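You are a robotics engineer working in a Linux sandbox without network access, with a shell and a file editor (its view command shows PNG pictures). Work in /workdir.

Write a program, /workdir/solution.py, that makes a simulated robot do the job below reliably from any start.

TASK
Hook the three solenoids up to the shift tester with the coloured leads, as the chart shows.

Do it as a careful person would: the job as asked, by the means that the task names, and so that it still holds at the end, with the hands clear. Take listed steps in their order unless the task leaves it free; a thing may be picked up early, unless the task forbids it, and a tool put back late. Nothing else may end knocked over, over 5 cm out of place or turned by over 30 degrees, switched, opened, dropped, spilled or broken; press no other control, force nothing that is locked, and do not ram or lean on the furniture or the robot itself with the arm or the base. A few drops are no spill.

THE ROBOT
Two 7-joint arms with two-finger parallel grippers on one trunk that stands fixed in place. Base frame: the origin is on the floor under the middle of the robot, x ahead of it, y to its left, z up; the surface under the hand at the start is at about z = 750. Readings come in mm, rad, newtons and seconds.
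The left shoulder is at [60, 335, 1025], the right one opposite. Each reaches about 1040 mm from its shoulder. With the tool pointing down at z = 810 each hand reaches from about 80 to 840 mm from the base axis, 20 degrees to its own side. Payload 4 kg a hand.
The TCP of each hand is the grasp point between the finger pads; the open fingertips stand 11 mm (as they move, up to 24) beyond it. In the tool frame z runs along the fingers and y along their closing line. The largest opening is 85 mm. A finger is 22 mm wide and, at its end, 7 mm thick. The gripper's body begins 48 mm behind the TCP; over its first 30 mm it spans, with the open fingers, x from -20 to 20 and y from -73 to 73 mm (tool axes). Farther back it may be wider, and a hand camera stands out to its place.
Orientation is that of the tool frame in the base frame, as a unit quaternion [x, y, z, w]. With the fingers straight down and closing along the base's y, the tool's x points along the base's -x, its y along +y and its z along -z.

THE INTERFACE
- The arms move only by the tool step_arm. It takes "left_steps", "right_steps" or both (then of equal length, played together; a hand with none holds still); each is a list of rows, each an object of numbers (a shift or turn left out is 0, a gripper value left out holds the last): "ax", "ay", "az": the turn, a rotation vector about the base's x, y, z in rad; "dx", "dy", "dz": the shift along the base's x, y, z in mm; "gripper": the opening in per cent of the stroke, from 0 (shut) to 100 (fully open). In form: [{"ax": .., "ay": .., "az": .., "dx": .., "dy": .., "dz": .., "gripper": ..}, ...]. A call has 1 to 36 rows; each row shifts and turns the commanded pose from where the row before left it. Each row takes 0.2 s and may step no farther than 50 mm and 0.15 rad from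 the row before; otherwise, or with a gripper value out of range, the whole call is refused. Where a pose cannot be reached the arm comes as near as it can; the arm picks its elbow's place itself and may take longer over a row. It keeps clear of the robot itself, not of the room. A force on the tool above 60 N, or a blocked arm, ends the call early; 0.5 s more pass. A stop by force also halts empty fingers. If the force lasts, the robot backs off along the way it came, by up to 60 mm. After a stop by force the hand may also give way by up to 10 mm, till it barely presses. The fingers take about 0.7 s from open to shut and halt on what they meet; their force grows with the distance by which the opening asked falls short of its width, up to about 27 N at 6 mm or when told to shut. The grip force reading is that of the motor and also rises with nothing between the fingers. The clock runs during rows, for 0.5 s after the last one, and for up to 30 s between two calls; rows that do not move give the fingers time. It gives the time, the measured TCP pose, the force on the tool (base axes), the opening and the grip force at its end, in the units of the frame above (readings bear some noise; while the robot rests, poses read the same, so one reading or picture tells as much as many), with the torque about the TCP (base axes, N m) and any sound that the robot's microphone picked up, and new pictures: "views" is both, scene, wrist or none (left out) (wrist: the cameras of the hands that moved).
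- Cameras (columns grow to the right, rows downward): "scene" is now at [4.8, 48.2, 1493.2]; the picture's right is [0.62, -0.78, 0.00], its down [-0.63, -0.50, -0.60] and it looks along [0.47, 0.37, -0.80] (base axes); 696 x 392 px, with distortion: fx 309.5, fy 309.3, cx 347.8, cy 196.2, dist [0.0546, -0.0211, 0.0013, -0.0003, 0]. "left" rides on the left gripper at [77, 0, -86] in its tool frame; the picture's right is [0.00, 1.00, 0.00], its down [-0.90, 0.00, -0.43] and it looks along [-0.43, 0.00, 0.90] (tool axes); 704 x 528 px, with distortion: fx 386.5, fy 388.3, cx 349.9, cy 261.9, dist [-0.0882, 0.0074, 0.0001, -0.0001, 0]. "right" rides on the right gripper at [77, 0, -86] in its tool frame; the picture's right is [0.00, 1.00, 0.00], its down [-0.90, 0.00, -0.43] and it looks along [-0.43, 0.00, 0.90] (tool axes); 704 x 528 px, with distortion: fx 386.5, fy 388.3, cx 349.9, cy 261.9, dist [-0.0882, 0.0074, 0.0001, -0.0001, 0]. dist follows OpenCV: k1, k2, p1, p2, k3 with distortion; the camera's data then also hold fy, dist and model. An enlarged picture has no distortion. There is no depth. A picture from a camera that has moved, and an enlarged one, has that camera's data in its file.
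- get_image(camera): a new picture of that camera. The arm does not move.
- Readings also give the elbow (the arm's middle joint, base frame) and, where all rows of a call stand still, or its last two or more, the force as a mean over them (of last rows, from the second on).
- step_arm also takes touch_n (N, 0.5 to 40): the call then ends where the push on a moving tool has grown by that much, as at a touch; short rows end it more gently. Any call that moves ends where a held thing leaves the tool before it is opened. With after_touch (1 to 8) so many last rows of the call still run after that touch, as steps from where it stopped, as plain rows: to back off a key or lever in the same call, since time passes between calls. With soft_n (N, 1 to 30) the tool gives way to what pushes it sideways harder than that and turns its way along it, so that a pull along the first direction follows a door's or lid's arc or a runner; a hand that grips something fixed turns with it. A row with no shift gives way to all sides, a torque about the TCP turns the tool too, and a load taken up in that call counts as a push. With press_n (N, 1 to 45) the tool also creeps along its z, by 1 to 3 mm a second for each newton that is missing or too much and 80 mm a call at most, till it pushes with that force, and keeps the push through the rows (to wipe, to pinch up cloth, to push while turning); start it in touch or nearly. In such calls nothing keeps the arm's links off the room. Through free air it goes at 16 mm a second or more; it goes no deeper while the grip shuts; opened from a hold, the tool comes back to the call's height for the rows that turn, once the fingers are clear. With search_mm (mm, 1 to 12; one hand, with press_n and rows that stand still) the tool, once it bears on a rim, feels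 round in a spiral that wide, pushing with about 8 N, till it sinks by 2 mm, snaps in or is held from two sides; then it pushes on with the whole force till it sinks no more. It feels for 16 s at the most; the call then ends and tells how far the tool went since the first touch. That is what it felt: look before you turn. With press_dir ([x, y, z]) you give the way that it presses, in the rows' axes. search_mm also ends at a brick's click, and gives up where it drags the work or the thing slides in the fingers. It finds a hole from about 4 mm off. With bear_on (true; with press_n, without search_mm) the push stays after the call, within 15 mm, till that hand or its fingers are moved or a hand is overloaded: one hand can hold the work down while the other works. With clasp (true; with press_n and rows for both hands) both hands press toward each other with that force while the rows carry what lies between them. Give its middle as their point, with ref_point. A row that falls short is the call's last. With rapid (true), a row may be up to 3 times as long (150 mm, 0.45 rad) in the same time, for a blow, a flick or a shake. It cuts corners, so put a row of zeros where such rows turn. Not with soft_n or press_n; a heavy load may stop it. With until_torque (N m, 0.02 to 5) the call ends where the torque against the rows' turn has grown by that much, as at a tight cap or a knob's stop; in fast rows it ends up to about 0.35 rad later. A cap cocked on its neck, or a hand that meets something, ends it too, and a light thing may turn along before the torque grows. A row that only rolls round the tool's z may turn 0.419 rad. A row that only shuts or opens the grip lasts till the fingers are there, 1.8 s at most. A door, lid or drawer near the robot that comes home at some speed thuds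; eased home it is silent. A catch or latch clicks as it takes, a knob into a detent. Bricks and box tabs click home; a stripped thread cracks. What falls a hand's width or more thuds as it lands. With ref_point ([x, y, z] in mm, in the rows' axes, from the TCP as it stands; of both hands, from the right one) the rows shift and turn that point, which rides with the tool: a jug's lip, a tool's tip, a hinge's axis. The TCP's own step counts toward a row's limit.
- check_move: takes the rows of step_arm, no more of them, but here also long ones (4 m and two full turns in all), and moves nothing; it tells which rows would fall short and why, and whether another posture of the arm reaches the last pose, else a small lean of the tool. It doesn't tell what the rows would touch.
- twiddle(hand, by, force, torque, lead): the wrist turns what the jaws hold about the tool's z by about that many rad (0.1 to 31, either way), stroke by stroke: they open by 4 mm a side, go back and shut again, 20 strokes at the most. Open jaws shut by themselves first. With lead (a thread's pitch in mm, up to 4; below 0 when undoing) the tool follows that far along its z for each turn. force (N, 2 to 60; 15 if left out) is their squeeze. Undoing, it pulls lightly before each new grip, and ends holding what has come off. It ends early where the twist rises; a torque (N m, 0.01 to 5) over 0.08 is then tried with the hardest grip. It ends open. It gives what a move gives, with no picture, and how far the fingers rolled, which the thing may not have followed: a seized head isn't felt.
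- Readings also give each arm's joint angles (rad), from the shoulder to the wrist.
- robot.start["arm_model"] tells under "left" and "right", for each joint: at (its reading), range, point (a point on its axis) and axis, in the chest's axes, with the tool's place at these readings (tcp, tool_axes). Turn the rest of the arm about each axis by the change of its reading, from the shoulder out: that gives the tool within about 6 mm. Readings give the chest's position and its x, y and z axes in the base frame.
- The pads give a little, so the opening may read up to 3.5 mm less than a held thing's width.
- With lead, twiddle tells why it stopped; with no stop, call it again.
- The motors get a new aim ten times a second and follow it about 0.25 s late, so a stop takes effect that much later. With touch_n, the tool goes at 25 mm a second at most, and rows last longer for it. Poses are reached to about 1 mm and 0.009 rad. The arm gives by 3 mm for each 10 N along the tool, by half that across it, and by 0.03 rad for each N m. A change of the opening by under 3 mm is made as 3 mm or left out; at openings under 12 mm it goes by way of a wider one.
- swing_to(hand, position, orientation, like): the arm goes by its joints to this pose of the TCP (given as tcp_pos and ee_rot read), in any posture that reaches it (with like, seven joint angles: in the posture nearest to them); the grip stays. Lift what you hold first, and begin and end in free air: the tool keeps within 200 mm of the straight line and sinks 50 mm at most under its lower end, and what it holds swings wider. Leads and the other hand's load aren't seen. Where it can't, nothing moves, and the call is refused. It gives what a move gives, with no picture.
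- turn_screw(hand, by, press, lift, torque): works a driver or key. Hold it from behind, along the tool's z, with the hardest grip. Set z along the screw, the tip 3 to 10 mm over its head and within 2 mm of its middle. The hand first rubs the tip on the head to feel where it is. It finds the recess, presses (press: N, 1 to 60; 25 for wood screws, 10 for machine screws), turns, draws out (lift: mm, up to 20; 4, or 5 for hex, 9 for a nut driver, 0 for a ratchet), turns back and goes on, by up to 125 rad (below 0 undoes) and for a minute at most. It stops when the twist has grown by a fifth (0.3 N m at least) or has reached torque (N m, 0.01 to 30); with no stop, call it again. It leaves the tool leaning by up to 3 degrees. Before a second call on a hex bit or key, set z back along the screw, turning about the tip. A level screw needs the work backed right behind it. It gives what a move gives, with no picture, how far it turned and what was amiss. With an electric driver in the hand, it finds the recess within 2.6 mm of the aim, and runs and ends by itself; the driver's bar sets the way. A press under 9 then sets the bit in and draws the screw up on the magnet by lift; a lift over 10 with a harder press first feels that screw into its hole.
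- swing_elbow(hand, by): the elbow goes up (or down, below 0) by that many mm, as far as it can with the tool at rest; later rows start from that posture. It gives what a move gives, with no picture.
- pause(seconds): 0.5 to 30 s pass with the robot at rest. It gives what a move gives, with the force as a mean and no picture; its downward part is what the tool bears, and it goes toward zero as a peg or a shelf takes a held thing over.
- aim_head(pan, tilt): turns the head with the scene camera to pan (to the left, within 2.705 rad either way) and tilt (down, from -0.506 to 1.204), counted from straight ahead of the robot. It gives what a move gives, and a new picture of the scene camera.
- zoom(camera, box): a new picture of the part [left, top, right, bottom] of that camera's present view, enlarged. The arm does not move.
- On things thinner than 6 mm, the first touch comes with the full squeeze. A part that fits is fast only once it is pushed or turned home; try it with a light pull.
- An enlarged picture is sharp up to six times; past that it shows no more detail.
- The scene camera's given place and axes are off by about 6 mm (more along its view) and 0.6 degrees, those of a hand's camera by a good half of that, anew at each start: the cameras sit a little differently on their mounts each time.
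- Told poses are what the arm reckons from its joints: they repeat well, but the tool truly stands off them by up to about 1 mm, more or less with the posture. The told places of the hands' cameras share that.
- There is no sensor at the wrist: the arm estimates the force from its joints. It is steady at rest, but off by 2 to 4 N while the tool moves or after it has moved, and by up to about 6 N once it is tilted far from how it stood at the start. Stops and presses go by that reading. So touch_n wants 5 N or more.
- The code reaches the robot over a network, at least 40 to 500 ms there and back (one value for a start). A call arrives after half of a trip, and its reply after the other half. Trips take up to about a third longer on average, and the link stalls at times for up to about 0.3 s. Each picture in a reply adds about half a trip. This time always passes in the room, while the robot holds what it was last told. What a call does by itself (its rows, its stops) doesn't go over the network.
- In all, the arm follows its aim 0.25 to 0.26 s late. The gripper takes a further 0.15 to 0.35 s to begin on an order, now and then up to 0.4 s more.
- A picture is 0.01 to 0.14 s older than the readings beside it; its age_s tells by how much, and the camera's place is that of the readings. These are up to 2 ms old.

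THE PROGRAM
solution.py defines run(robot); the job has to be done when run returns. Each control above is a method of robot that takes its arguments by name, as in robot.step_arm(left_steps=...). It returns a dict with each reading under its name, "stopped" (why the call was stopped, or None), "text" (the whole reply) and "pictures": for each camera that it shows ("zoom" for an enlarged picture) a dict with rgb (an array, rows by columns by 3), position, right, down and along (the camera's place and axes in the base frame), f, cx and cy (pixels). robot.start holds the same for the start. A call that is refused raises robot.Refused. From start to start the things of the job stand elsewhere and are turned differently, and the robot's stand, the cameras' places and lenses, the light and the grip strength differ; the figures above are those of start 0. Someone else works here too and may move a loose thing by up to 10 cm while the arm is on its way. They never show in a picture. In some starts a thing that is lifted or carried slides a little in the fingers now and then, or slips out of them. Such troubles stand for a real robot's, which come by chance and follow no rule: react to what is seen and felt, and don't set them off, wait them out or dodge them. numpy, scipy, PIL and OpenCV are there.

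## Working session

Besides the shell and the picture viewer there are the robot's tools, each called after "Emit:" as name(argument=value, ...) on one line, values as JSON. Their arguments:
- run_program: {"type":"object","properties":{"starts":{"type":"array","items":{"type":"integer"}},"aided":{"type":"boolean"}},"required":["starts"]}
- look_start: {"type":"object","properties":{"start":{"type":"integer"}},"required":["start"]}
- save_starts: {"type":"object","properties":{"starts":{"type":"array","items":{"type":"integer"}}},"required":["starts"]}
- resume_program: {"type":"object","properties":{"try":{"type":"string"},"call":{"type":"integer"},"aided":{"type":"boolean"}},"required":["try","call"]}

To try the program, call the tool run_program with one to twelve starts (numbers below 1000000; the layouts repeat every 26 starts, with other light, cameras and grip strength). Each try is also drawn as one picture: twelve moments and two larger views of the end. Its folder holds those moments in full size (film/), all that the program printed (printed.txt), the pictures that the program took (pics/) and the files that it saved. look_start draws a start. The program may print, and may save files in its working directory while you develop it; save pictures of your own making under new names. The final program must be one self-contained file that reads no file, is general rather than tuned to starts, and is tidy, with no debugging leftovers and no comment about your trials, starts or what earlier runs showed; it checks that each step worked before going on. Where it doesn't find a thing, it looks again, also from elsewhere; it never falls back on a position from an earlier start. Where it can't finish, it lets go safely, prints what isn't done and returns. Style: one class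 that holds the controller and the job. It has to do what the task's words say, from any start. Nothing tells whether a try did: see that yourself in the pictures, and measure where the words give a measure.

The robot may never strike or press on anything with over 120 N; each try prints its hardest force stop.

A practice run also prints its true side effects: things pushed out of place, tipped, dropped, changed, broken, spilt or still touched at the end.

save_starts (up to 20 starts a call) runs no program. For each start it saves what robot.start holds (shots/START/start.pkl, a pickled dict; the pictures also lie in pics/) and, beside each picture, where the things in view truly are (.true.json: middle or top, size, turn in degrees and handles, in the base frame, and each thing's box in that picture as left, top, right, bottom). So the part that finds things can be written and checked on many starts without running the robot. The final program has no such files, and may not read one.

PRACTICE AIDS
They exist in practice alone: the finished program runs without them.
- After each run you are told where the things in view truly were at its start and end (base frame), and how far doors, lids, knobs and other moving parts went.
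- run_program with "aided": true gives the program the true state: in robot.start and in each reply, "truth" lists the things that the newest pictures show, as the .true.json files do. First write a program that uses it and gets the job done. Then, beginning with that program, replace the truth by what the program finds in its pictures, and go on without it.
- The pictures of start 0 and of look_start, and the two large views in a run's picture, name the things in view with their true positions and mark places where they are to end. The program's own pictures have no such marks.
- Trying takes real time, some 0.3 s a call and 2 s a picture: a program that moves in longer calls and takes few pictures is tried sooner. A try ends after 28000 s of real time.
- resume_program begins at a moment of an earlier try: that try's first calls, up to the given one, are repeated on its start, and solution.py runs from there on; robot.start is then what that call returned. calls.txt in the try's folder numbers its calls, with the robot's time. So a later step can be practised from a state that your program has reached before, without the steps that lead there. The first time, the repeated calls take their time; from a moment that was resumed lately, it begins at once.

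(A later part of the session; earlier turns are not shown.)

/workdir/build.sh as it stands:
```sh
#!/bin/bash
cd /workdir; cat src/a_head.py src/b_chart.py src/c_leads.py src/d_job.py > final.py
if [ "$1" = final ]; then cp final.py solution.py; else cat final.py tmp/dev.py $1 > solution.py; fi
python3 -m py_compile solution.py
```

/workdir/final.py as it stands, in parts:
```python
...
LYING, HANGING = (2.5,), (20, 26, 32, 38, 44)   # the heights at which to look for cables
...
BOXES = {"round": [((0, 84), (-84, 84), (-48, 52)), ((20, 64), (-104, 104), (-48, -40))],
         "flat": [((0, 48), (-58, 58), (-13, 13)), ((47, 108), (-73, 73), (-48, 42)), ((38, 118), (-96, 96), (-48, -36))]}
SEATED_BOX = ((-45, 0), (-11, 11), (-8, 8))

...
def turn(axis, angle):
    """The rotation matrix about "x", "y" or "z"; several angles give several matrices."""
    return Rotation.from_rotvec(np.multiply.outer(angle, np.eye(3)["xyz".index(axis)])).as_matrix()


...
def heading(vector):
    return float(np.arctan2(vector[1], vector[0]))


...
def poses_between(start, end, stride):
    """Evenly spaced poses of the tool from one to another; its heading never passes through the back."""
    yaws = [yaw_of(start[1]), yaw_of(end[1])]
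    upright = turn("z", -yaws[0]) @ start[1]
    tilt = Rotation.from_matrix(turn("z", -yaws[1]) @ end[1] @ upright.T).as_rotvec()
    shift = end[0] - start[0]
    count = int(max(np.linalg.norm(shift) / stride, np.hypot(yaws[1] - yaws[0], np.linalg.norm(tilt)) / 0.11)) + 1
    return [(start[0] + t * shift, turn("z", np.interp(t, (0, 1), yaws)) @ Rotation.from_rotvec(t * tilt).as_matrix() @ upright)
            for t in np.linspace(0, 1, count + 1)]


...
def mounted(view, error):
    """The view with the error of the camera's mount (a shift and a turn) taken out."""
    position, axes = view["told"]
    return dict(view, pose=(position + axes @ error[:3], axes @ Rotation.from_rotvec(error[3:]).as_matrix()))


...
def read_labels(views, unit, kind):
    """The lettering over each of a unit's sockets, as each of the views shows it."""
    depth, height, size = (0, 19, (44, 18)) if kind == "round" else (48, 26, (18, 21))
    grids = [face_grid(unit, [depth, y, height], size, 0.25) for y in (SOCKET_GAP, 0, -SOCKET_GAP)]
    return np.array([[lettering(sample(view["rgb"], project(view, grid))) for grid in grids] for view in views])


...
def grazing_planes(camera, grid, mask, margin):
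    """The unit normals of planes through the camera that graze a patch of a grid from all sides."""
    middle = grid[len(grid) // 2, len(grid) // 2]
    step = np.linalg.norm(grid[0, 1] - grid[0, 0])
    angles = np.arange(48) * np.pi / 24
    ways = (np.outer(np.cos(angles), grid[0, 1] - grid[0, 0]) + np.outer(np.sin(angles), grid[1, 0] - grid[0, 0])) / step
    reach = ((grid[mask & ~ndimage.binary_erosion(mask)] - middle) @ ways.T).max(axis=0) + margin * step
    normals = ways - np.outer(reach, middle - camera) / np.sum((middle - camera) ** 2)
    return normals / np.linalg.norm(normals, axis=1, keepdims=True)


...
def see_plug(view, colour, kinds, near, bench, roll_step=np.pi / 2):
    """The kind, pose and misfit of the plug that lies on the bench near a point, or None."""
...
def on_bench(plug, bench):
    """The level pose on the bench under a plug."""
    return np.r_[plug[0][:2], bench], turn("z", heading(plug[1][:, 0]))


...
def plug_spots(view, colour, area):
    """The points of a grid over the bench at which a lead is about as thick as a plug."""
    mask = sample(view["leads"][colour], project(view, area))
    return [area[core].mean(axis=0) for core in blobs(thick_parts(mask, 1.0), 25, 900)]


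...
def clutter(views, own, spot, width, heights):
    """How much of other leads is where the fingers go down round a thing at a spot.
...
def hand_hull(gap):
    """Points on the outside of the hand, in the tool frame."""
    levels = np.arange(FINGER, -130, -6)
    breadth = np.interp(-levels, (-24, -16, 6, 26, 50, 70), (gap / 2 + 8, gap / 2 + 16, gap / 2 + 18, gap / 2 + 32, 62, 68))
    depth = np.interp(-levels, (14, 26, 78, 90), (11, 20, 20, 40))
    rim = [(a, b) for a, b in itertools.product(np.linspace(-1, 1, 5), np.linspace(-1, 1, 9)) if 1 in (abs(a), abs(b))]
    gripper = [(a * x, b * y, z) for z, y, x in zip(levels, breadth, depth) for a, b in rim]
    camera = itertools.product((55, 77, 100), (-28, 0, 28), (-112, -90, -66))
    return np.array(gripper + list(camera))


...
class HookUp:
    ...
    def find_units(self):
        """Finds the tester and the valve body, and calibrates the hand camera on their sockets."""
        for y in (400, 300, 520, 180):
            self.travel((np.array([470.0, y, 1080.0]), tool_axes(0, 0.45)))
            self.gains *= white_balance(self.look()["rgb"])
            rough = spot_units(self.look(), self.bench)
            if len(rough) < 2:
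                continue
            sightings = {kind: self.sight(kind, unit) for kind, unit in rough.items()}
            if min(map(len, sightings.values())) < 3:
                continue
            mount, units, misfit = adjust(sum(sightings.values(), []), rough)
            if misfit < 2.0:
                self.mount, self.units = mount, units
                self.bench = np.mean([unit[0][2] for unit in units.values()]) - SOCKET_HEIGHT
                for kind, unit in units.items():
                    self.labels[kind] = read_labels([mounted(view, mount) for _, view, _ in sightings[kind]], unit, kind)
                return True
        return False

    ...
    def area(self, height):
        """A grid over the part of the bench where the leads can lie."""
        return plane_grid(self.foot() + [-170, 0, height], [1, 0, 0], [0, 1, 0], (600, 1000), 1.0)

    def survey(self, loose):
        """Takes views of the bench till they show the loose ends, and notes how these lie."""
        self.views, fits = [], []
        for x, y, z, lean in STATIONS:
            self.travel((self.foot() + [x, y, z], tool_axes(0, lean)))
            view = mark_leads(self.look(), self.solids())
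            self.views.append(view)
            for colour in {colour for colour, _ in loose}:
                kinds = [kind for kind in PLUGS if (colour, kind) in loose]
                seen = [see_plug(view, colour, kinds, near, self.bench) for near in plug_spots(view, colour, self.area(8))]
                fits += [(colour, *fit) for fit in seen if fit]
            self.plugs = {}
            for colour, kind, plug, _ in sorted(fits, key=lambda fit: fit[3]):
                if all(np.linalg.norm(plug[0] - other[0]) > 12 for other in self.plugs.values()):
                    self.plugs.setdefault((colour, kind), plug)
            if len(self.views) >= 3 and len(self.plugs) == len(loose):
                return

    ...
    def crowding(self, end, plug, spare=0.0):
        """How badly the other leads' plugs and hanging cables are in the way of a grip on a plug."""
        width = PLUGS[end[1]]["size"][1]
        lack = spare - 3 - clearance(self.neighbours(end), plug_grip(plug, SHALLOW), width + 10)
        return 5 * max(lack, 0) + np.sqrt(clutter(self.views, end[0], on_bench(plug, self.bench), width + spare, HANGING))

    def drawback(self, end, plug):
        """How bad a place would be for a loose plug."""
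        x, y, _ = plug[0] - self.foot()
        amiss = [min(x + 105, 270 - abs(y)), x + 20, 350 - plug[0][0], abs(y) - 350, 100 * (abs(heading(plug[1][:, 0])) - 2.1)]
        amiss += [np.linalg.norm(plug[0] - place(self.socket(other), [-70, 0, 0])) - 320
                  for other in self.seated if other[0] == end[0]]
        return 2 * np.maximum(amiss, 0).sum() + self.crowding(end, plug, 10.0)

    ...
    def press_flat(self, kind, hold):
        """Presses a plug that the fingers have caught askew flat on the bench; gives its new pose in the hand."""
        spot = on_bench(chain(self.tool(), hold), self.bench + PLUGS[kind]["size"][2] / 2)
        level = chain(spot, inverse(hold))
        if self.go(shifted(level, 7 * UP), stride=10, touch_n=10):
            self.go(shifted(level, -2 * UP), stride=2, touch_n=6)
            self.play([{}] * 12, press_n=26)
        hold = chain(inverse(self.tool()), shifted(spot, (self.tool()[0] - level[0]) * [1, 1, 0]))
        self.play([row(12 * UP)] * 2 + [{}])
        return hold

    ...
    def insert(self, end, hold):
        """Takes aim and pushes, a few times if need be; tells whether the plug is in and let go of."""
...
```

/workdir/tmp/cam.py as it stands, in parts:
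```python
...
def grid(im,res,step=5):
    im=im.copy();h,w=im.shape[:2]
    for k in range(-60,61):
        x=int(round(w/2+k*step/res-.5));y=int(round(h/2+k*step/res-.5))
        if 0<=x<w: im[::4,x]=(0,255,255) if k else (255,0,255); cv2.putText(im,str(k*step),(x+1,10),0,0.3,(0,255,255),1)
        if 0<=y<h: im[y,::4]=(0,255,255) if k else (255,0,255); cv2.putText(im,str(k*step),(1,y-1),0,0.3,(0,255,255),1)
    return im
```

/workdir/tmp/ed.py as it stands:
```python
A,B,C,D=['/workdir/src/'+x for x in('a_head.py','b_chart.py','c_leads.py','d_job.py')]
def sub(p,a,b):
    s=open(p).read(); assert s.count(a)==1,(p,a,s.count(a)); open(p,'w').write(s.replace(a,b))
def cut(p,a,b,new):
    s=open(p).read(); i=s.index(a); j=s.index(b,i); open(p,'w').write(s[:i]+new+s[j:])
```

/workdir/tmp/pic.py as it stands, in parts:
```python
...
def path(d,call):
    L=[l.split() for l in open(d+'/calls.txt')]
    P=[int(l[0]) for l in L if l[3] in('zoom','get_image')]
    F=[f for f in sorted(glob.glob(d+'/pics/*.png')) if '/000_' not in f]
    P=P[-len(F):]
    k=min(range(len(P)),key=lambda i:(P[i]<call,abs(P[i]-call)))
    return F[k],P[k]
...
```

```bash
cd /workdir; python3 - <<'E'
import sys; sys.path.insert(0,'tmp')
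from ed import *
sub(A,'''         "flat": [((0, 48), (-58, 58), (-13, 13)), ((47, 108), (-73, 73), (-48, 42)), ((38, 118), (-96, 96), (-48, -36))]}''',
'''         "flat": [((0, 48), (-58, 58), (-13, 13)), ((47, 108), (-73, 73), (-48, 42)),
                  ((38, 118), (-96, 96), (-48, -36))]}''')
sub(A,'''    return [(start[0] + t * shift, turn("z", np.interp(t, (0, 1), yaws)) @ Rotation.from_rotvec(t * tilt).as_matrix() @ upright)
            for t in np.linspace(0, 1, count + 1)]''',
'''    return [(start[0] + t * shift,
             turn("z", np.interp(t, (0, 1), yaws)) @ Rotation.from_rotvec(t * tilt).as_matrix() @ upright)
            for t in np.linspace(0, 1, count + 1)]''')
sub(C,'''    ways = (np.outer(np.cos(angles), grid[0, 1] - grid[0, 0]) + np.outer(np.sin(angles), grid[1, 0] - grid[0, 0])) / step
''','''    across, down = (grid[0, 1] - grid[0, 0]) / step, (grid[1, 0] - grid[0, 0]) / step
    ways = np.outer(np.cos(angles), across) + np.outer(np.sin(angles), down)
''')
sub(C,'''    breadth = np.interp(-levels, (-24, -16, 6, 26, 50, 70), (gap / 2 + 8, gap / 2 + 16, gap / 2 + 18, gap / 2 + 32, 62, 68))
''','''    breadth = np.interp(-levels, (-24, -16, 6, 26, 50, 70), (*np.add(gap / 2, (8, 16, 18, 32)), 62, 68))
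''')
sub(D,'''                for kind, unit in units.items():
                    self.labels[kind] = read_labels([mounted(view, mount) for _, view, _ in sightings[kind]], unit, kind)
''','''                for kind, unit in units.items():
                    views = [mounted(view, mount) for _, view, _ in sightings[kind]]
                    self.labels[kind] = read_labels(views, unit, kind)
''')
sub(D,'''                seen = [see_plug(view, colour, kinds, near, self.bench) for near in plug_spots(view, colour, self.area(8))]
''','''                spots = plug_spots(view, colour, self.area(8))
                seen = [see_plug(view, colour, kinds, spot, self.bench) for spot in spots]
''')
sub(D,'''        return 5 * max(lack, 0) + np.sqrt(clutter(self.views, end[0], on_bench(plug, self.bench), width + spare, HANGING))
''','''        hanging = clutter(self.views, end[0], on_bench(plug, self.bench), width + spare, HANGING)
        return 5 * max(lack, 0) + np.sqrt(hanging)
''')
sub(D,'''        amiss = [min(x + 105, 270 - abs(y)), x + 20, 350 - plug[0][0], abs(y) - 350, 100 * (abs(heading(plug[1][:, 0])) - 2.1)]
''','''        amiss = [min(x + 105, 270 - abs(y)), x + 20, 350 - plug[0][0], abs(y) - 350,
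                 100 * (abs(heading(plug[1][:, 0])) - 2.1)]
''')
sub(D,'''"""Presses a plug that the fingers have caught askew flat''','''"""Presses a plug that the fingers have caught askew flat''')
E
python3 - <<'E'
import re
for f in 'a_head b_chart c_leads d_job'.split():
    p=f'/workdir/src/{f}.py'; s=open(p).read().strip('\n')+'\n'
    open(p,'w').write(s if f=='a_head' else '\n\n'+s)
E
./build.sh; awk 'length>120{print FILENAME":"FNR": "length}' final.py; python3 - <<'E'
import re
s=open('/workdir/final.py').read()
print([s[m.start()-30:m.end()+30] for m in re.finditer(r'\n{4,}',s)], len(s.splitlines()))
E
sed -n 1,200p runs/024_start36/log.txt | cut -c1-200 | grep -v '^ *T ' | tail -60; cat tmp/sum.py
```

```text
[] 1190
      #14 816s p[532.8, 146.5, 781.4] F[-1.3, 0.1, 2.5] w30.4/0.0 
      #15 817s p[532.8, 146.6, 781.6] F[-1.2, 0.6, 3.4] w22.0/42.7 
    < take True 
    > press_flat flat <[-3.0, 0.0, 22.2] ypr[3.142, 0.0, 3.142]> 
      #16 819s p[540.9, 152.4, 786.2] F[-0.1, 0.1, -1.2] w22.0/42.8 
      #17 821s p[541.0, 152.0, 781.9] F[-1.5, -1.2, 1.2] w22.0/43.7 stopped in row 5 (left hand): the force on the tool changed by as much as was asked; the commanded pose now li
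      #18 824s p[544.0, 151.8, 777.0] F[-3.4, 3.5, 25.7] w20.0/43.0 
      #19 825s p[541.2, 151.9, 787.6] F[-0.5, 0.0, -1.9] w20.0/42.9 
    < press_flat <[-2.9, -0.1, 19.7] ypr[-3.136, -0.005, 3.139]> 
    #20 828s p[540.9, 152.2, 839.5] F[0.6, 0.0, -2.2] w20.0/42.8 
    #21 834s p[615.6, 259.3, 839.7] F[-1.3, 0.1, -0.3] w20.0/42.4 
    #22 836s p[640.5, 258.9, 839.3] F[-0.7, 0.6, -0.4] w20.0/42.3 
    #23 838s p[639.9, 258.6, 818.0] F[-1.3, 0.6, 0.9] w20.0/42.7 
    > take_aim (blue, flat) <[-2.9, -0.1, 19.7] ypr[-3.136, -0.005, 3.139]> 
      #24 zoom 
        fit <[-1.1, -1.2, -0.1] ypr[-0.0, -0.005, -0.0]> 0.027
      < see_held <[641.8, 257.5, 798.2] ypr[-0.0, -0.006, 0.003]> 
      #25 zoom 
      socket 0.91 [ 0.   -0.31  0.18]
    < take_aim (<[709.3, 258.9, 797.9] ypr[0.002, 0.0, 0.0]>, <[-1.8, -1.3, 19.8] ypr[-3.136, -0.0, 3.139]>) 
    > push_home <[709.3, 258.9, 797.9] ypr[0.002, 0.0, 0.0]> flat <[-1.8, -1.3, 19.8] ypr[-3.136, -0.0, 3.139]> (0, 0) 
      #26 841s p[677.2, 260.8, 817.7] F[-0.7, -0.4, -1.3] w20.0/42.9 
      #27 842s p[681.9, 259.7, 817.4] F[-0.8, 0.3, 0.6] w20.0/42.5 
      #28 843s p[683.9, 260.5, 817.5] F[-1.3, -1.0, -0.2] w20.0/42.7 
      #29 844s p[685.1, 260.4, 817.5] F[-0.8, 0.4, -0.4] w20.0/42.7 
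      #30 845s p[686.5, 260.5, 817.6] F[-2.9, -0.2, -0.1] w20.0/42.5 
      #31 846s p[687.0, 260.3, 817.7] F[-4.4, -0.2, 0.2] w20.0/43.2 
      #32 847s p[688.2, 260.1, 818.0] F[-5.3, -0.2, 0.7] w20.0/43.2 
      #33 848s p[688.5, 260.0, 818.0] F[-6.7, -0.2, 1.3] w20.0/42.9 
      #34 849s p[689.7, 259.9, 817.9] F[-8.4, 0.2, 1.6] w20.0/43.0 
      #35 850s p[690.1, 259.9, 818.0] F[-10.6, 0.0, 3.2] w20.0/42.5 
      #36 851s p[690.3, 259.9, 818.0] F[-11.6, -0.2, 3.1] w20.0/42.1 
      #37 852s p[691.2, 260.1, 818.0] F[-14.0, -0.5, 3.6] w20.0/42.4 
      #38 852s p[691.5, 260.1, 818.1] F[-15.7, -0.4, 3.1] w20.0/42.5 
      #39 853s p[695.3, 259.9, 817.8] F[-10.6, -1.3, 1.1] w20.0/42.7  heard: snap
      #40 854s p[695.3, 259.8, 817.7] F[-3.3, -2.6, -1.7] w20.0/42.9 
    < push_home True 
    #41 856s p[696.0, 260.7, 819.7] F[-0.7, -0.8, -1.7] w26.8/0.0 
    #42 858s p[690.6, 261.0, 848.9] F[-0.2, -0.4, -0.3] w26.8/0.0 
  < plug_in True 
< try_end True <[542.1, 149.6, 761.5] ypr[-0.982, 0.0, 0.884]> crowd 0
> check_seated  
  #43 859s p[689.8, 261.1, 890.3] F[0.0, -0.9, -0.3] w26.8/0.0 
  #44 861s p[686.0, 443.9, 932.0] F[-0.9, -1.0, -0.8] w85.2/0.1 
  #45 zoom 
    fit <[0.3, -0.0, 0.0] ypr[0.01, 0.0, 0.0]> 0.061
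  < is_home True 
    fit <[0.5, -0.1, -0.0] ypr[0.01, 0.0, 0.0]> 0.105
  < is_home True 
    fit <[0.3, -0.0, -0.0] ypr[0.0, 0.0, 0.0]> 0.091
  < is_home True 
  #46 864s p[684.6, 212.8, 932.6] F[-1.5, 0.8, 0.0] w85.2/0.1 
  #47 zoom 
    fit <[0.4, 0.3, 0.0] ypr[0.0, 0.0, 0.0]> 0.065
  < is_home True 
    fit <[0.2, -0.2, 0.0] ypr[0.01, 0.0, 0.0]> 0.045
  < is_home True 
    fit <[0.5, -0.2, 0.0] ypr[0.01, 0.0, 0.0]> 0.103
  < is_home True 
< check_seated None 
import sys,re,glob
for d in sys.argv[1:]:
    L=open(d+'/log.txt').read().split('\n'); out=[]; cur=''; last=''; push=0; w=''
    for l in L:
        t=l.strip()
        m=re.match(r'#(\d+) (\d+)s p\[(.*?)\] F\[(.*?)\] w([\d.]+)/([\d.]+)(.*)',t)
        if m:
            last=m; F=[float(x) for x in m[4].split(',')]; push=max(push,-F[0])
            if float(m[6])>20: w=m[6]
            rest=m[7].strip()
            if m[1]=='2': cur+='' if '-1.0' in rest and '-2.2' in rest else ' '+rest
            elif 'stopped' in rest and not intake: cur+=f' STOP#{m[1]}({"touch" if "changed by" in rest else rest[8:70]})'
            if 'heard' in rest and 'snap' not in rest: cur+=f' {rest[rest.index("heard"):][:24]}#{m[1]}'
            if 'short' in rest: cur+=f' SHORT#{m[1]}'
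        if t.startswith(('> take ','> nudge')): intake=True
        elif t.startswith(('< take ','< nudge')) or t.startswith('#1 '): intake=False
        if t.startswith('=== step'): out.append(cur); cur='  c'+t.split()[4]+f' {last[2]}s:'
        elif t.startswith('< adjust'): cur+=' adj '+t.split()[-1]
        elif t.startswith('< find_wiring'): cur+=' wiring '+t.split()[-1]
        elif t.startswith('< survey'): cur+=f" v{t.count('view')}/{t.count(':<')}"
        elif re.match(r'> (shift_aside|nudge|plug_in|tip_over)|< try_end False',t):
            g=re.search(r'<\[([-\d.]+), ([-\d.]+).*?ypr\[([-\d.]+), ([-\d.]+), ([-\d.]+)',t)
            if t[0]=='>': e=re.search(r'\((\w+), (\w+)\)',t); name=e[1][0]+e[2][0].upper()
            cur+=(' skip ' if t[0]=='<' else ' '+t[2:6]+' ')+name+(f'({float(g[1]):.0f},{float(g[2]):.0f},{float(g[3]):.1f}'+(f' roll{float(g[5]):.1f}' if abs(float(g[5]))>.1 else '')+')' if g else '(?)')+('c'+t.split()[-1] if t[0]=='<' else '')+('hi' if ' 25.00 ' in t else '')
        elif t.startswith('> try_end'): e=re.search(r'\((\w+), (\w+)\)',t); name=e[1][0]+e[2][0].upper()
        elif t.startswith('< shift_aside False') or t.startswith('< nudge False'): cur+='=no'
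        elif t.startswith('< look_closely None'): cur+=' UNSEEN'
        elif t.startswith('> lay_down') or t.startswith('> nudge'): intake=True
        elif t.startswith('< lay_down'): intake=False
        elif t.startswith('< take False'): cur+=f' TAKEFAIL#{last[1]}'
        elif t.startswith('> take_aim'): aim=True
        elif t.startswith('fit <') and aim: g=re.match(r'fit <\[(.*?)\] ypr\[.*?, (.*?),.*> (.*)',t); cur+=f' [{g[1].replace(" ","")} {float(g[2]):.2f} e{float(g[3]):.2f}]' if max(abs(float(x)) for x in g[1].split(','))>2.2 or abs(float(g[2]))>.08 or float(g[3])>.07 else ''
        elif t.startswith('< see_held None'): cur+=' NOHOLD'
        elif t.startswith('socket') and float(t.split()[1])<.8: cur+=' sock'+t.split()[1]
        elif t.startswith('> push_home'): push=0
        elif t.startswith('< push_home'): cur+=f' {"IN" if "True" in t else "MISS#"+last[1]}{push:.0f}N'.replace('N'+f'{push:.0f}N',f'N {push:.0f}N')
        elif t.startswith('< plug_in False'): cur+=' FAIL'
        elif t.startswith('> check_seated'): cur+=' check'; aim=False
        elif t.startswith('< is_home'): cur+=' '+t.split()[-1][0]
    out.append(cur)
    print(d,f'grip {w} end {last[2]}s',open(d+'/printed.txt').read().strip()[-150:]); print('\n'.join(out))
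```

```bash
cd /workdir; sed -i "s/re.match(r'> (shift_aside|nudge|plug_in|tip_over)|< try_end False',t):\$/&/; s/g=re.search(r'<\\\\\[(\[-\\\\d.\]+), (\[-\\\\d.\]+).\*?ypr/g=re.search(r'.*<\\\\[([-\\\\d.]+), ([-\\\\d.]+).*?ypr/" tmp/sum.py; grep -n "g=re.search" tmp/sum.py; ./build.sh; cp final.py tmp/final_v5.py; tail -5 solution.py
```

```text
22:            g=re.search(r'.*<\[([-\d.]+), ([-\d.]+).*?ypr\[([-\d.]+), ([-\d.]+), ([-\d.]+)',t)
    pickle.dump({k:v for k,v in self.__dict__.items() if k in('gains','mount','bench','units','labels','wiring','seated','failures','shifts')},open(f'state_{_calls[0]:03d}.pkl','wb'))
    _L(f'=== step at call {_calls[0]} seated {sorted(self.seated)} cpu {_t.process_time():.0f}'); return _ns(self)
HookUp.next_step=_next
_run=run
def run(robot): _run(_R(robot))
```

Emit:
run_program(starts=[62,52,57,60,76,77,53,56,63,67,69,74], aided=true)

```text
start 62: the program ran to its end; ended at 525 s after 296 calls; force stops 0; side effects: none; picture: runs/025_start62/film.png
truly, at the start (base frame, mm): red test lead middle [581.0, 423.0, 754.0]; red round-pin plug middle [527.0, 617.0, 757.0], turned 5.0 degrees; red flat connector middle [596.0, 232.0, 758.0], turned 160.0 degrees; yellow test lead middle [577.0, 410.0, 754.0]; yellow round-pin plug middle [628.0, 615.0, 757.0], turned -14.0 degrees; yellow flat connector middle [532.0, 204.0, 757.0], turned 170.0 degrees; blue test lead middle [604.0, 339.0, 755.0]; blue round-pin plug middle [559.0, 540.0, 758.0], turned 3.0 degrees; blue flat connector middle [662.0, 141.0, 757.0], turned -169.0 degrees; scored rotor middle [620.0, -130.0, 787.0], turned -90.0 degrees
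truly, at the end (base frame, mm): red test lead middle [614.0, 360.0, 775.0]; red round-pin plug middle [695.0, 490.0, 798.0], turned -89.0 degrees; red flat connector middle [695.0, 215.0, 798.0], turned -91.0 degrees; yellow test lead middle [612.0, 312.0, 772.0]; yellow round-pin plug middle [696.0, 445.0, 798.0], turned -90.0 degrees; yellow flat connector middle [695.0, 170.0, 798.0], turned -91.0 degrees; blue test lead middle [614.0, 369.0, 777.0]; blue round-pin plug middle [696.0, 400.0, 798.0], turned -90.0 degrees; blue flat connector middle [695.0, 260.0, 798.0], turned -90.0 degrees; hook-up chart middle [936.0, 349.0, 908.0], turned -89.0 degrees; scored rotor middle [620.0, -130.0, 787.0], turned -90.0 degrees; pump cover middle [600.0, -310.0, 799.0], turned -90.0 degrees; new rotor middle [600.0, -310.0, 796.0], turned -90.0 degrees; flange nut middle [600.0, -260.0, 801.0], turned -90.0 degrees
All three leads are hooked up as the chart shows.

start 52: the program ran to its end; ended at 1218 s after 634 calls; force stops 0; side effects: none; picture: runs/025_start52/film.png
truly, at the start (base frame, mm): red test lead middle [593.0, 517.0, 753.0]; red round-pin plug middle [538.0, 719.0, 757.0], turned 12.0 degrees; red flat connector middle [649.0, 316.0, 757.0], turned -168.0 degrees; yellow test lead middle [598.0, 385.0, 754.0]; yellow round-pin plug middle [629.0, 593.0, 757.0], turned -10.0 degrees; yellow flat connector middle [574.0, 176.0, 757.0], turned 173.0 degrees; blue test lead middle [552.0, 383.0, 753.0]; blue round-pin plug middle [594.0, 586.0, 758.0], turned -18.0 degrees; blue flat connector middle [534.0, 174.0, 757.0], turned 176.0 degrees; scored rotor middle [570.0, -30.0, 787.0], turned -90.0 degrees; flange nut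 middle [550.0, -160.0, 801.0], turned -90.0 degrees; pump cover middle [550.0, -210.0, 799.0], turned -90.0 degrees; new rotor middle [550.0, -210.0, 796.0], turned -90.0 degrees
truly, at the end (base frame, mm): red test lead middle [529.0, 514.0, 760.0]; red round-pin plug middle [537.0, 723.0, 757.0], turned 102.0 degrees; red flat connector middle [478.0, 309.0, 760.0], turned -107.0 degrees; yellow test lead middle [560.0, 412.0, 776.0]; yellow round-pin plug middle [646.0, 545.0, 798.0], turned -90.0 degrees; yellow flat connector middle [645.0, 271.0, 798.0], turned -91.0 degrees; blue test lead middle [539.0, 440.0, 773.0]; blue round-pin plug middle [645.0, 500.0, 798.0], turned -90.0 degrees; blue flat connector middle [645.0, 360.0, 798.0], turned -89.0 degrees; scored rotor middle [570.0, -30.0, 787.0], turned -90.0 degrees; pump cover middle [550.0, -210.0, 799.0], turned -90.0 degrees; scrap tray middle [570.0, -410.0, 766.0], turned -90.0 degrees; new rotor middle [550.0, -210.0, 796.0], turned -90.0 degrees; flange nut middle [550.0, -160.0, 801.0], turned -90.0 degrees; hook-up chart middle [889.0, 419.0, 908.0], turned -91.0 degrees
Not done: not plugged in: the red lead's flat plug, the red lead's round plug

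start 57: the program ran to its end; ended at 491 s after 289 calls; force stops 0; side effects: none; picture: runs/025_start57/film.png
truly, at the start (base frame, mm): red test lead middle [613.0, 412.0, 754.0]; red round-pin plug middle [601.0, 622.0, 757.0], turned 5.0 degrees; red flat connector middle [608.0, 202.0, 758.0], turned 175.0 degrees; yellow test lead middle [460.0, 446.0, 753.0]; yellow round-pin plug middle [439.0, 656.0, 757.0], turned 6.0 degrees; yellow flat connector middle [481.0, 237.0, 757.0], turned -174.0 degrees; blue test lead middle [629.0, 234.0, 754.0]; blue round-pin plug middle [630.0, 444.0, 758.0], turned -4.0 degrees; blue flat connector middle [635.0, 24.0, 757.0], turned -179.0 degrees; pump cover middle [550.0, -310.0, 799.0], turned -90.0 degrees; new rotor middle [550.0, -310.0, 796.0], turned -90.0 degrees; flange nut middle [550.0, -260.0, 801.0], turned -90.0 degrees; scrap tray middle [570.0, -510.0, 766.0], turned -90.0 degrees
truly, at the end (base frame, mm): red test lead middle [563.0, 358.0, 772.0]; red round-pin plug middle [646.0, 490.0, 798.0], turned -90.0 degrees; red flat connector middle [645.0, 215.0, 798.0], turned -90.0 degrees; yellow test lead middle [561.0, 311.0, 775.0]; yellow round-pin plug middle [645.0, 445.0, 798.0], turned -90.0 degrees; yellow flat connector middle [645.0, 170.0, 798.0], turned -90.0 degrees; blue test lead middle [563.0, 318.0, 782.0]; blue round-pin plug middle [645.0, 400.0, 798.0], turned -90.0 degrees; blue flat connector middle [645.0, 260.0, 798.0], turned -90.0 degrees; hook-up chart middle [877.0, 366.0, 908.0], turned -89.0 degrees; pump cover middle [550.0, -310.0, 799.0], turned -90.0 degrees; new rotor middle [550.0, -310.0, 796.0], turned -90.0 degrees; flange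 nut middle [550.0, -260.0, 801.0], turned -90.0 degrees; scored rotor middle [570.0, -130.0, 787.0], turned -90.0 degrees; scrap tray middle [570.0, -510.0, 766.0], turned -90.0 degrees
All three leads are hooked up as the chart shows.

start 60: the program ran to its end; ended at 480 s after 287 calls; force stops 0; side effects: none; picture: runs/025_start60/film.png
truly, at the start (base frame, mm): red test lead middle [655.0, 427.0, 753.0]; red round-pin plug middle [627.0, 634.0, 757.0], turned 7.0 degrees; red flat connector middle [683.0, 220.0, 757.0], turned -178.0 degrees; yellow test lead middle [487.0, 413.0, 753.0]; yellow round-pin plug middle [517.0, 621.0, 757.0], turned -8.0 degrees; yellow flat connector middle [457.0, 204.0, 757.0], turned 172.0 degrees; blue test lead middle [692.0, 452.0, 754.0]; blue round-pin plug middle [732.0, 658.0, 757.0], turned -2.0 degrees; blue flat connector middle [610.0, 261.0, 757.0], turned 151.0 degrees; scored rotor middle [620.0, -130.0, 787.0], turned -90.0 degrees; flange nut middle [600.0, -260.0, 801.0], turned -90.0 degrees
truly, at the end (base frame, mm): red test lead middle [610.0, 356.0, 778.0]; red round-pin plug middle [695.0, 490.0, 798.0], turned -90.0 degrees; red flat connector middle [695.0, 215.0, 798.0], turned -91.0 degrees; yellow test lead middle [609.0, 312.0, 782.0]; yellow round-pin plug middle [696.0, 445.0, 798.0], turned -90.0 degrees; yellow flat connector middle [695.0, 170.0, 798.0], turned -91.0 degrees; blue test lead middle [590.0, 344.0, 772.0]; blue round-pin plug middle [695.0, 400.0, 798.0], turned -90.0 degrees; blue flat connector middle [695.0, 260.0, 798.0], turned -89.0 degrees; hook-up chart middle [929.0, 333.0, 908.0], turned -88.0 degrees; scored rotor middle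 [620.0, -130.0, 787.0], turned -90.0 degrees; pump cover middle [600.0, -310.0, 799.0], turned -90.0 degrees; new rotor middle [600.0, -310.0, 796.0], turned -90.0 degrees; flange nut middle [600.0, -260.0, 801.0], turned -90.0 degrees
All three leads are hooked up as the chart shows.

start 76: the program ran to its end; ended at 416 s after 275 calls; force stops 0; side effects: none; picture: runs/025_start76/film.png
truly, at the start (base frame, mm): red test lead middle [678.0, 282.0, 753.0]; red round-pin plug middle [628.0, 485.0, 757.0], turned 19.0 degrees; red flat connector middle [718.0, 77.0, 757.0], turned -169.0 degrees; yellow test lead middle [561.0, 441.0, 753.0]; yellow round-pin plug middle [621.0, 643.0, 757.0], turned -17.0 degrees; yellow flat connector middle [500.0, 239.0, 757.0], turned 163.0 degrees; blue test lead middle [625.0, 363.0, 754.0]; blue round-pin plug middle [558.0, 561.0, 757.0], turned 18.0 degrees; blue flat connector middle [687.0, 165.0, 757.0], turned -166.0 degrees; scored rotor middle [620.0, -130.0, 787.0], turned -90.0 degrees; flange nut middle [600.0, -260.0, 801.0], turned -90.0 degrees
truly, at the end (base frame, mm): red test lead middle [612.0, 357.0, 774.0]; red round-pin plug middle [696.0, 490.0, 798.0], turned -90.0 degrees; red flat connector middle [695.0, 215.0, 798.0], turned -91.0 degrees; yellow test lead middle [611.0, 312.0, 775.0]; yellow round-pin plug middle [695.0, 445.0, 798.0], turned -90.0 degrees; yellow flat connector middle [695.0, 170.0, 798.0], turned -91.0 degrees; blue test lead middle [589.0, 341.0, 774.0]; blue round-pin plug middle [695.0, 400.0, 798.0], turned -90.0 degrees; blue flat connector middle [695.0, 260.0, 798.0], turned -90.0 degrees; hook-up chart middle [933.0, 328.0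, 908.0], turned -87.0 degrees; scored rotor middle [620.0, -130.0, 787.0], turned -90.0 degrees; pump cover middle [600.0, -310.0, 799.0], turned -90.0 degrees; new rotor middle [600.0, -310.0, 796.0], turned -90.0 degrees; flange nut middle [600.0, -260.0, 801.0], turned -90.0 degrees
All three leads are hooked up as the chart shows.

start 77: the program ran to its end; ended at 438 s after 270 calls; force stops 0; side effects: none; picture: runs/025_start77/film.png
truly, at the start (base frame, mm): red test lead middle [547.0, 406.0, 753.0]; red round-pin plug middle [505.0, 611.0, 757.0], turned 10.0 degrees; red flat connector middle [591.0, 200.0, 757.0], turned -171.0 degrees; yellow test lead middle [475.0, 416.0, 753.0]; yellow round-pin plug middle [459.0, 626.0, 757.0], turned 5.0 degrees; yellow flat connector middle [492.0, 206.0, 757.0], turned -175.0 degrees; blue test lead middle [594.0, 225.0, 753.0]; blue round-pin plug middle [553.0, 431.0, 758.0], turned 5.0 degrees; blue flat connector middle [641.0, 20.0, 757.0], turned -168.0 degrees; scored rotor middle [570.0, -130.0, 787.0], turned -90.0 degrees; flange nut middle [550.0, -260.0, 801.0], turned -90.0 degrees
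truly, at the end (base frame, mm): red test lead middle [566.0, 362.0, 772.0]; red round-pin plug middle [645.0, 490.0, 798.0], turned -90.0 degrees; red flat connector middle [645.0, 215.0, 798.0], turned -90.0 degrees; yellow test lead middle [561.0, 311.0, 776.0]; yellow round-pin plug middle [645.0, 445.0, 798.0], turned -90.0 degrees; yellow flat connector middle [645.0, 170.0, 798.0], turned -90.0 degrees; blue test lead middle [591.0, 292.0, 775.0]; blue round-pin plug middle [646.0, 400.0, 798.0], turned 39.0 degrees; blue flat connector middle [645.0, 260.0, 799.0], turned -90.0 degrees; hook-up chart middle [877.0, 284.0, 908.0], turned -89.0 degrees; pump cover middle [550.0, -310.0, 799.0], turned -90.0 degrees; new rotor middle [550.0, -310.0, 796.0], turned -90.0 degrees; flange nut middle [550.0, -260.0, 801.0], turned -90.0 degrees; scored rotor middle [570.0, -130.0, 787.0], turned -90.0 degrees; scrap tray middle [570.0, -510.0, 766.0], turned -90.0 degrees
All three leads are hooked up as the chart shows.

start 53: the program ran to its end; ended at 660 s after 332 calls; force stops 0; side effects: none; picture: runs/025_start53/film.png
truly, at the start (base frame, mm): red test lead middle [626.0, 474.0, 753.0]; red round-pin plug middle [650.0, 683.0, 757.0], turned -7.0 degrees; red flat connector middle [602.0, 265.0, 757.0], turned 173.0 degrees; yellow test lead middle [477.0, 425.0, 753.0]; yellow round-pin plug middle [461.0, 635.0, 757.0], turned 5.0 degrees; yellow flat connector middle [494.0, 215.0, 757.0], turned -175.0 degrees; blue test lead middle [581.0, 440.0, 753.0]; blue round-pin plug middle [607.0, 650.0, 757.0], turned -7.0 degrees; blue flat connector middle [555.0, 232.0, 757.0], turned 173.0 degrees; scored rotor middle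 [570.0, -30.0, 787.0], turned -90.0 degrees; flange nut middle [550.0, -160.0, 801.0], turned -90.0 degrees; pump cover middle [550.0, -210.0, 799.0], turned -90.0 degrees; new rotor middle [550.0, -210.0, 796.0], turned -90.0 degrees
truly, at the end (base frame, mm): red test lead middle [557.0, 453.0, 782.0]; red round-pin plug middle [645.0, 590.0, 798.0], turned -90.0 degrees; red flat connector middle [645.0, 315.0, 798.0], turned -90.0 degrees; yellow test lead middle [559.0, 413.0, 782.0]; yellow round-pin plug middle [645.0, 545.0, 798.0], turned -90.0 degrees; yellow flat connector middle [645.0, 270.0, 798.0], turned -90.0 degrees; blue test lead middle [539.0, 441.0, 773.0]; blue round-pin plug middle [645.0, 500.0, 798.0], turned -89.0 degrees; blue flat connector middle [645.0, 360.0, 798.0], turned -90.0 degrees; hook-up chart middle [883.0, 423.0, 908.0], turned -92.0 degrees; scored rotor middle [570.0, -30.0, 787.0], turned -90.0 degrees; pump cover middle [550.0, -210.0, 799.0], turned -90.0 degrees; scrap tray middle [570.0, -410.0, 766.0], turned -90.0 degrees; new rotor middle [550.0, -210.0, 796.0], turned -90.0 degrees; flange nut middle [550.0, -160.0, 801.0], turned -90.0 degrees
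All three leads are hooked up as the chart shows.

start 56: the program ran to its end; ended at 529 s after 302 calls; force stops 0; side effects: none; picture: runs/025_start56/film.png
truly, at the start (base frame, mm): red test lead middle [556.0, 404.0, 753.0]; red round-pin plug middle [544.0, 610.0, 757.0], turned -4.0 degrees; red flat connector middle [557.0, 200.0, 757.0], turned 167.0 degrees; yellow test lead middle [556.0, 459.0, 754.0]; yellow round-pin plug middle [595.0, 665.0, 757.0], turned -10.0 degrees; yellow flat connector middle [510.0, 255.0, 757.0], turned 164.0 degrees; blue test lead middle [616.0, 244.0, 753.0]; blue round-pin plug middle [606.0, 455.0, 757.0], turned 3.0 degrees; blue flat connector middle [625.0, 34.0, 757.0], turned -177.0 degrees; scored rotor middle [570.0, -130.0, 787.0], turned -90.0 degrees; flange nut middle [550.0, -260.0, 801.0], turned -90.0 degrees
truly, at the end (base frame, mm): red test lead middle [562.0, 355.0, 772.0]; red round-pin plug middle [646.0, 490.0, 798.0], turned -90.0 degrees; red flat connector middle [645.0, 215.0, 798.0], turned -91.0 degrees; yellow test lead middle [565.0, 315.0, 775.0]; yellow round-pin plug middle [646.0, 445.0, 798.0], turned -89.0 degrees; yellow flat connector middle [645.0, 170.0, 798.0], turned -90.0 degrees; blue test lead middle [539.0, 341.0, 774.0]; blue round-pin plug middle [646.0, 400.0, 798.0], turned -90.0 degrees; blue flat connector middle [645.0, 260.0, 798.0], turned -90.0 degrees; hook-up chart middle [889.0, 307.0, 908.0], turned -89.0 degrees; pump cover middle [550.0, -310.0, 799.0], turned -90.0 degrees; new rotor middle [550.0, -310.0, 796.0], turned -90.0 degrees; flange nut middle [550.0, -260.0, 801.0], turned -90.0 degrees; scored rotor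 middle [570.0, -130.0, 787.0], turned -90.0 degrees; scrap tray middle [570.0, -510.0, 766.0], turned -90.0 degrees
All three leads are hooked up as the chart shows.

start 63: the program ran to its end; ended at 971 s after 450 calls; force stops 0; side effects: none; picture: runs/025_start63/film.png
truly, at the start (base frame, mm): red test lead middle [623.0, 291.0, 754.0]; red round-pin plug middle [583.0, 497.0, 757.0], turned 10.0 degrees; red flat connector middle [659.0, 85.0, 757.0], turned -173.0 degrees; yellow test lead middle [465.0, 379.0, 753.0]; yellow round-pin plug middle [466.0, 590.0, 757.0], turned 0.0 degrees; yellow flat connector middle [464.0, 168.0, 757.0], turned 180.0 degrees; blue test lead middle [628.0, 390.0, 753.0]; blue round-pin plug middle [625.0, 600.0, 757.0], turned 0.0 degrees; blue flat connector middle [615.0, 182.0, 757.0], turned 175.0 degrees; pump cover middle [550.0, -310.0, 799.0], turned -90.0 degrees; new rotor middle [550.0, -310.0, 796.0], turned -90.0 degrees; scrap tray middle [570.0, -510.0, 766.0], turned -90.0 degrees; flange nut middle [550.0, -260.0, 801.0], turned -90.0 degrees; leaflet middle [809.0, -310.0, 883.0], turned -90.0 degrees; scored rotor middle [570.0, -130.0, 787.0], turned -90.0 degrees; hook-up chart middle [885.0, 364.0, 908.0], turned -89.0 degrees
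truly, at the end (base frame, mm): red test lead middle [533.0, 244.0, 753.0]; red round-pin plug middle [548.0, 450.0, 757.0], turned -8.0 degrees; red flat connector middle [595.0, 50.0, 757.0], turned -139.0 degrees; yellow test lead middle [465.0, 379.0, 753.0]; yellow round-pin plug middle [466.0, 590.0, 757.0], turned 0.0 degrees; yellow flat connector middle [464.0, 168.0, 757.0], turned 180.0 degrees; blue test lead middle [559.0, 432.0, 766.0]; blue round-pin plug middle [626.0, 630.0, 757.0], turned -121.0 degrees; blue flat connector middle [537.0, 224.0, 760.0], turned -103.0 degrees; hook-up chart middle [885.0, 364.0, 908.0], turned -89.0 degrees; scored rotor middle [570.0, -130.0, 787.0], turned -90.0 degrees; pump cover middle [550.0, -310.0, 799.0], turned -90.0 degrees; new rotor middle [550.0, -310.0, 796.0], turned -90.0 degrees; flange nut middle [550.0, -260.0, 801.0], turned -90.0 degrees; scrap tray middle [570.0, -510.0, 766.0], turned -90.0 degrees
Not done: not plugged in: the blue lead's flat plug, the blue lead's round plug, the red lead's flat plug, the red lead's round plug, the yellow lead's flat plug, the yellow lead's round plug

start 67: the program ran to its end; ended at 410 s after 275 calls; force stops 0; side effects: none; picture: runs/025_start67/film.png
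truly, at the start (base frame, mm): red test lead middle [594.0, 423.0, 753.0]; red round-pin plug middle [566.0, 632.0, 757.0], turned 8.0 degrees; red flat connector middle [622.0, 215.0, 757.0], turned -172.0 degrees; yellow test lead middle [466.0, 449.0, 753.0]; yellow round-pin plug middle [506.0, 655.0, 757.0], turned -11.0 degrees; yellow flat connector middle [425.0, 242.0, 757.0], turned 169.0 degrees; blue test lead middle [535.0, 265.0, 753.0]; blue round-pin plug middle [556.0, 475.0, 757.0], turned -6.0 degrees; blue flat connector middle [514.0, 56.0, 757.0], turned 174.0 degrees; scored rotor middle [570.0, -130.0, 787.0], turned -90.0 degrees; flange nut middle [550.0, -260.0, 801.0], turned -90.0 degrees
truly, at the end (base frame, mm): red test lead middle [561.0, 356.0, 775.0]; red round-pin plug middle [645.0, 490.0, 798.0], turned -90.0 degrees; red flat connector middle [645.0, 215.0, 798.0], turned -90.0 degrees; yellow test lead middle [558.0, 310.0, 783.0]; yellow round-pin plug middle [646.0, 445.0, 798.0], turned -90.0 degrees; yellow flat connector middle [645.0, 170.0, 798.0], turned -90.0 degrees; blue test lead middle [539.0, 340.0, 773.0]; blue round-pin plug middle [646.0, 400.0, 798.0], turned -90.0 degrees; blue flat connector middle [645.0, 260.0, 798.0], turned -90.0 degrees; hook-up chart middle [887.0, 304.0, 908.0], turned -89.0 degrees; pump cover middle [550.0, -310.0, 799.0], turned -90.0 degrees; new rotor middle [550.0, -310.0, 796.0], turned -90.0 degrees; flange nut middle [550.0, -260.0, 801.0], turned -90.0 degrees; scored rotor middle [570.0, -130.0, 787.0], turned -90.0 degrees; scrap tray middle [570.0, -510.0, 766.0], turned -90.0 degrees
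All three leads are hooked up as the chart shows.

start 69: the program ran to its end; ended at 488 s after 307 calls; force stops 0; side effects: none; picture: runs/025_start69/film.png
truly, at the start (base frame, mm): red test lead middle [709.0, 256.0, 753.0]; red round-pin plug middle [674.0, 464.0, 757.0], turned 9.0 degrees; red flat connector middle [743.0, 49.0, 757.0], turned -171.0 degrees; yellow test lead middle [483.0, 385.0, 753.0]; yellow round-pin plug middle [442.0, 591.0, 757.0], turned 11.0 degrees; yellow flat connector middle [525.0, 178.0, 757.0], turned -169.0 degrees; blue test lead middle [640.0, 351.0, 753.0]; blue round-pin plug middle [593.0, 556.0, 757.0], turned 13.0 degrees; blue flat connector middle [687.0, 146.0, 757.0], turned -167.0 degrees; scrap tray middle [620.0, -510.0, 766.0], turned -90.0 degrees; pump cover middle [600.0, -310.0, 799.0], turned -90.0 degrees; new rotor middle [600.0, -310.0, 796.0], turned -90.0 degrees; flange nut middle [600.0, -260.0, 801.0], turned -90.0 degrees; leaflet middle [859.0, -310.0, 883.0], turned -90.0 degrees
truly, at the end (base frame, mm): red test lead middle [609.0, 355.0, 779.0]; red round-pin plug middle [695.0, 490.0, 798.0], turned -89.0 degrees; red flat connector middle [695.0, 215.0, 798.0], turned -91.0 degrees; yellow test lead middle [608.0, 311.0, 782.0]; yellow round-pin plug middle [695.0, 445.0, 798.0], turned -90.0 degrees; yellow flat connector middle [695.0, 170.0, 798.0], turned -90.0 degrees; blue test lead middle [589.0, 340.0, 773.0]; blue round-pin plug middle [695.0, 400.0, 798.0], turned -90.0 degrees; blue flat connector middle [695.0, 260.0, 798.0], turned -90.0 degrees; hook-up chart middle [931.0, 331.0, 908.0], turned -89.0 degrees; scored rotor middle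 [620.0, -130.0, 787.0], turned -90.0 degrees; pump cover middle [600.0, -310.0, 799.0], turned -90.0 degrees; new rotor middle [600.0, -310.0, 796.0], turned -90.0 degrees; flange nut middle [600.0, -260.0, 801.0], turned -90.0 degrees
All three leads are hooked up as the chart shows.

start 74: the program ran to its end; ended at 588 s after 360 calls; force stops 0; side effects: none; picture: runs/025_start74/film.png
truly, at the start (base frame, mm): red test lead middle [674.0, 319.0, 753.0]; red round-pin plug middle [678.0, 530.0, 757.0], turned -1.0 degrees; red flat connector middle [670.0, 109.0, 757.0], turned 179.0 degrees; yellow test lead middle [496.0, 376.0, 753.0]; yellow round-pin plug middle [496.0, 587.0, 757.0], turned 0.0 degrees; yellow flat connector middle [495.0, 165.0, 757.0], turned 180.0 degrees; blue test lead middle [646.0, 436.0, 753.0]; blue round-pin plug middle [694.0, 641.0, 757.0], turned -13.0 degrees; blue flat connector middle [598.0, 231.0, 757.0], turned 167.0 degrees; scored rotor middle [620.0, -80.0, 787.0], turned -90.0 degrees
truly, at the end (base frame, mm): red test lead middle [610.0, 407.0, 774.0]; red round-pin plug middle [696.0, 540.0, 798.0], turned -90.0 degrees; red flat connector middle [695.0, 266.0, 798.0], turned -91.0 degrees; yellow test lead middle [611.0, 361.0, 776.0]; yellow round-pin plug middle [696.0, 495.0, 798.0], turned -90.0 degrees; yellow flat connector middle [695.0, 220.0, 798.0], turned -90.0 degrees; blue test lead middle [589.0, 391.0, 774.0]; blue round-pin plug middle [695.0, 450.0, 798.0], turned -90.0 degrees; blue flat connector middle [695.0, 310.0, 798.0], turned -90.0 degrees; hook-up chart middle [933.0, 344.0, 908.0], turned -90.0 degrees; scored rotor middle [620.0, -80.0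, 787.0], turned -90.0 degrees; pump cover middle [600.0, -260.0, 799.0], turned -90.0 degrees; new rotor middle [600.0, -260.0, 796.0], turned -90.0 degrees; flange nut middle [600.0, -210.0, 801.0], turned -90.0 degrees; scrap tray middle [620.0, -460.0, 766.0], turned -90.0 degrees
All three leads are hooked up as the chart shows.
```

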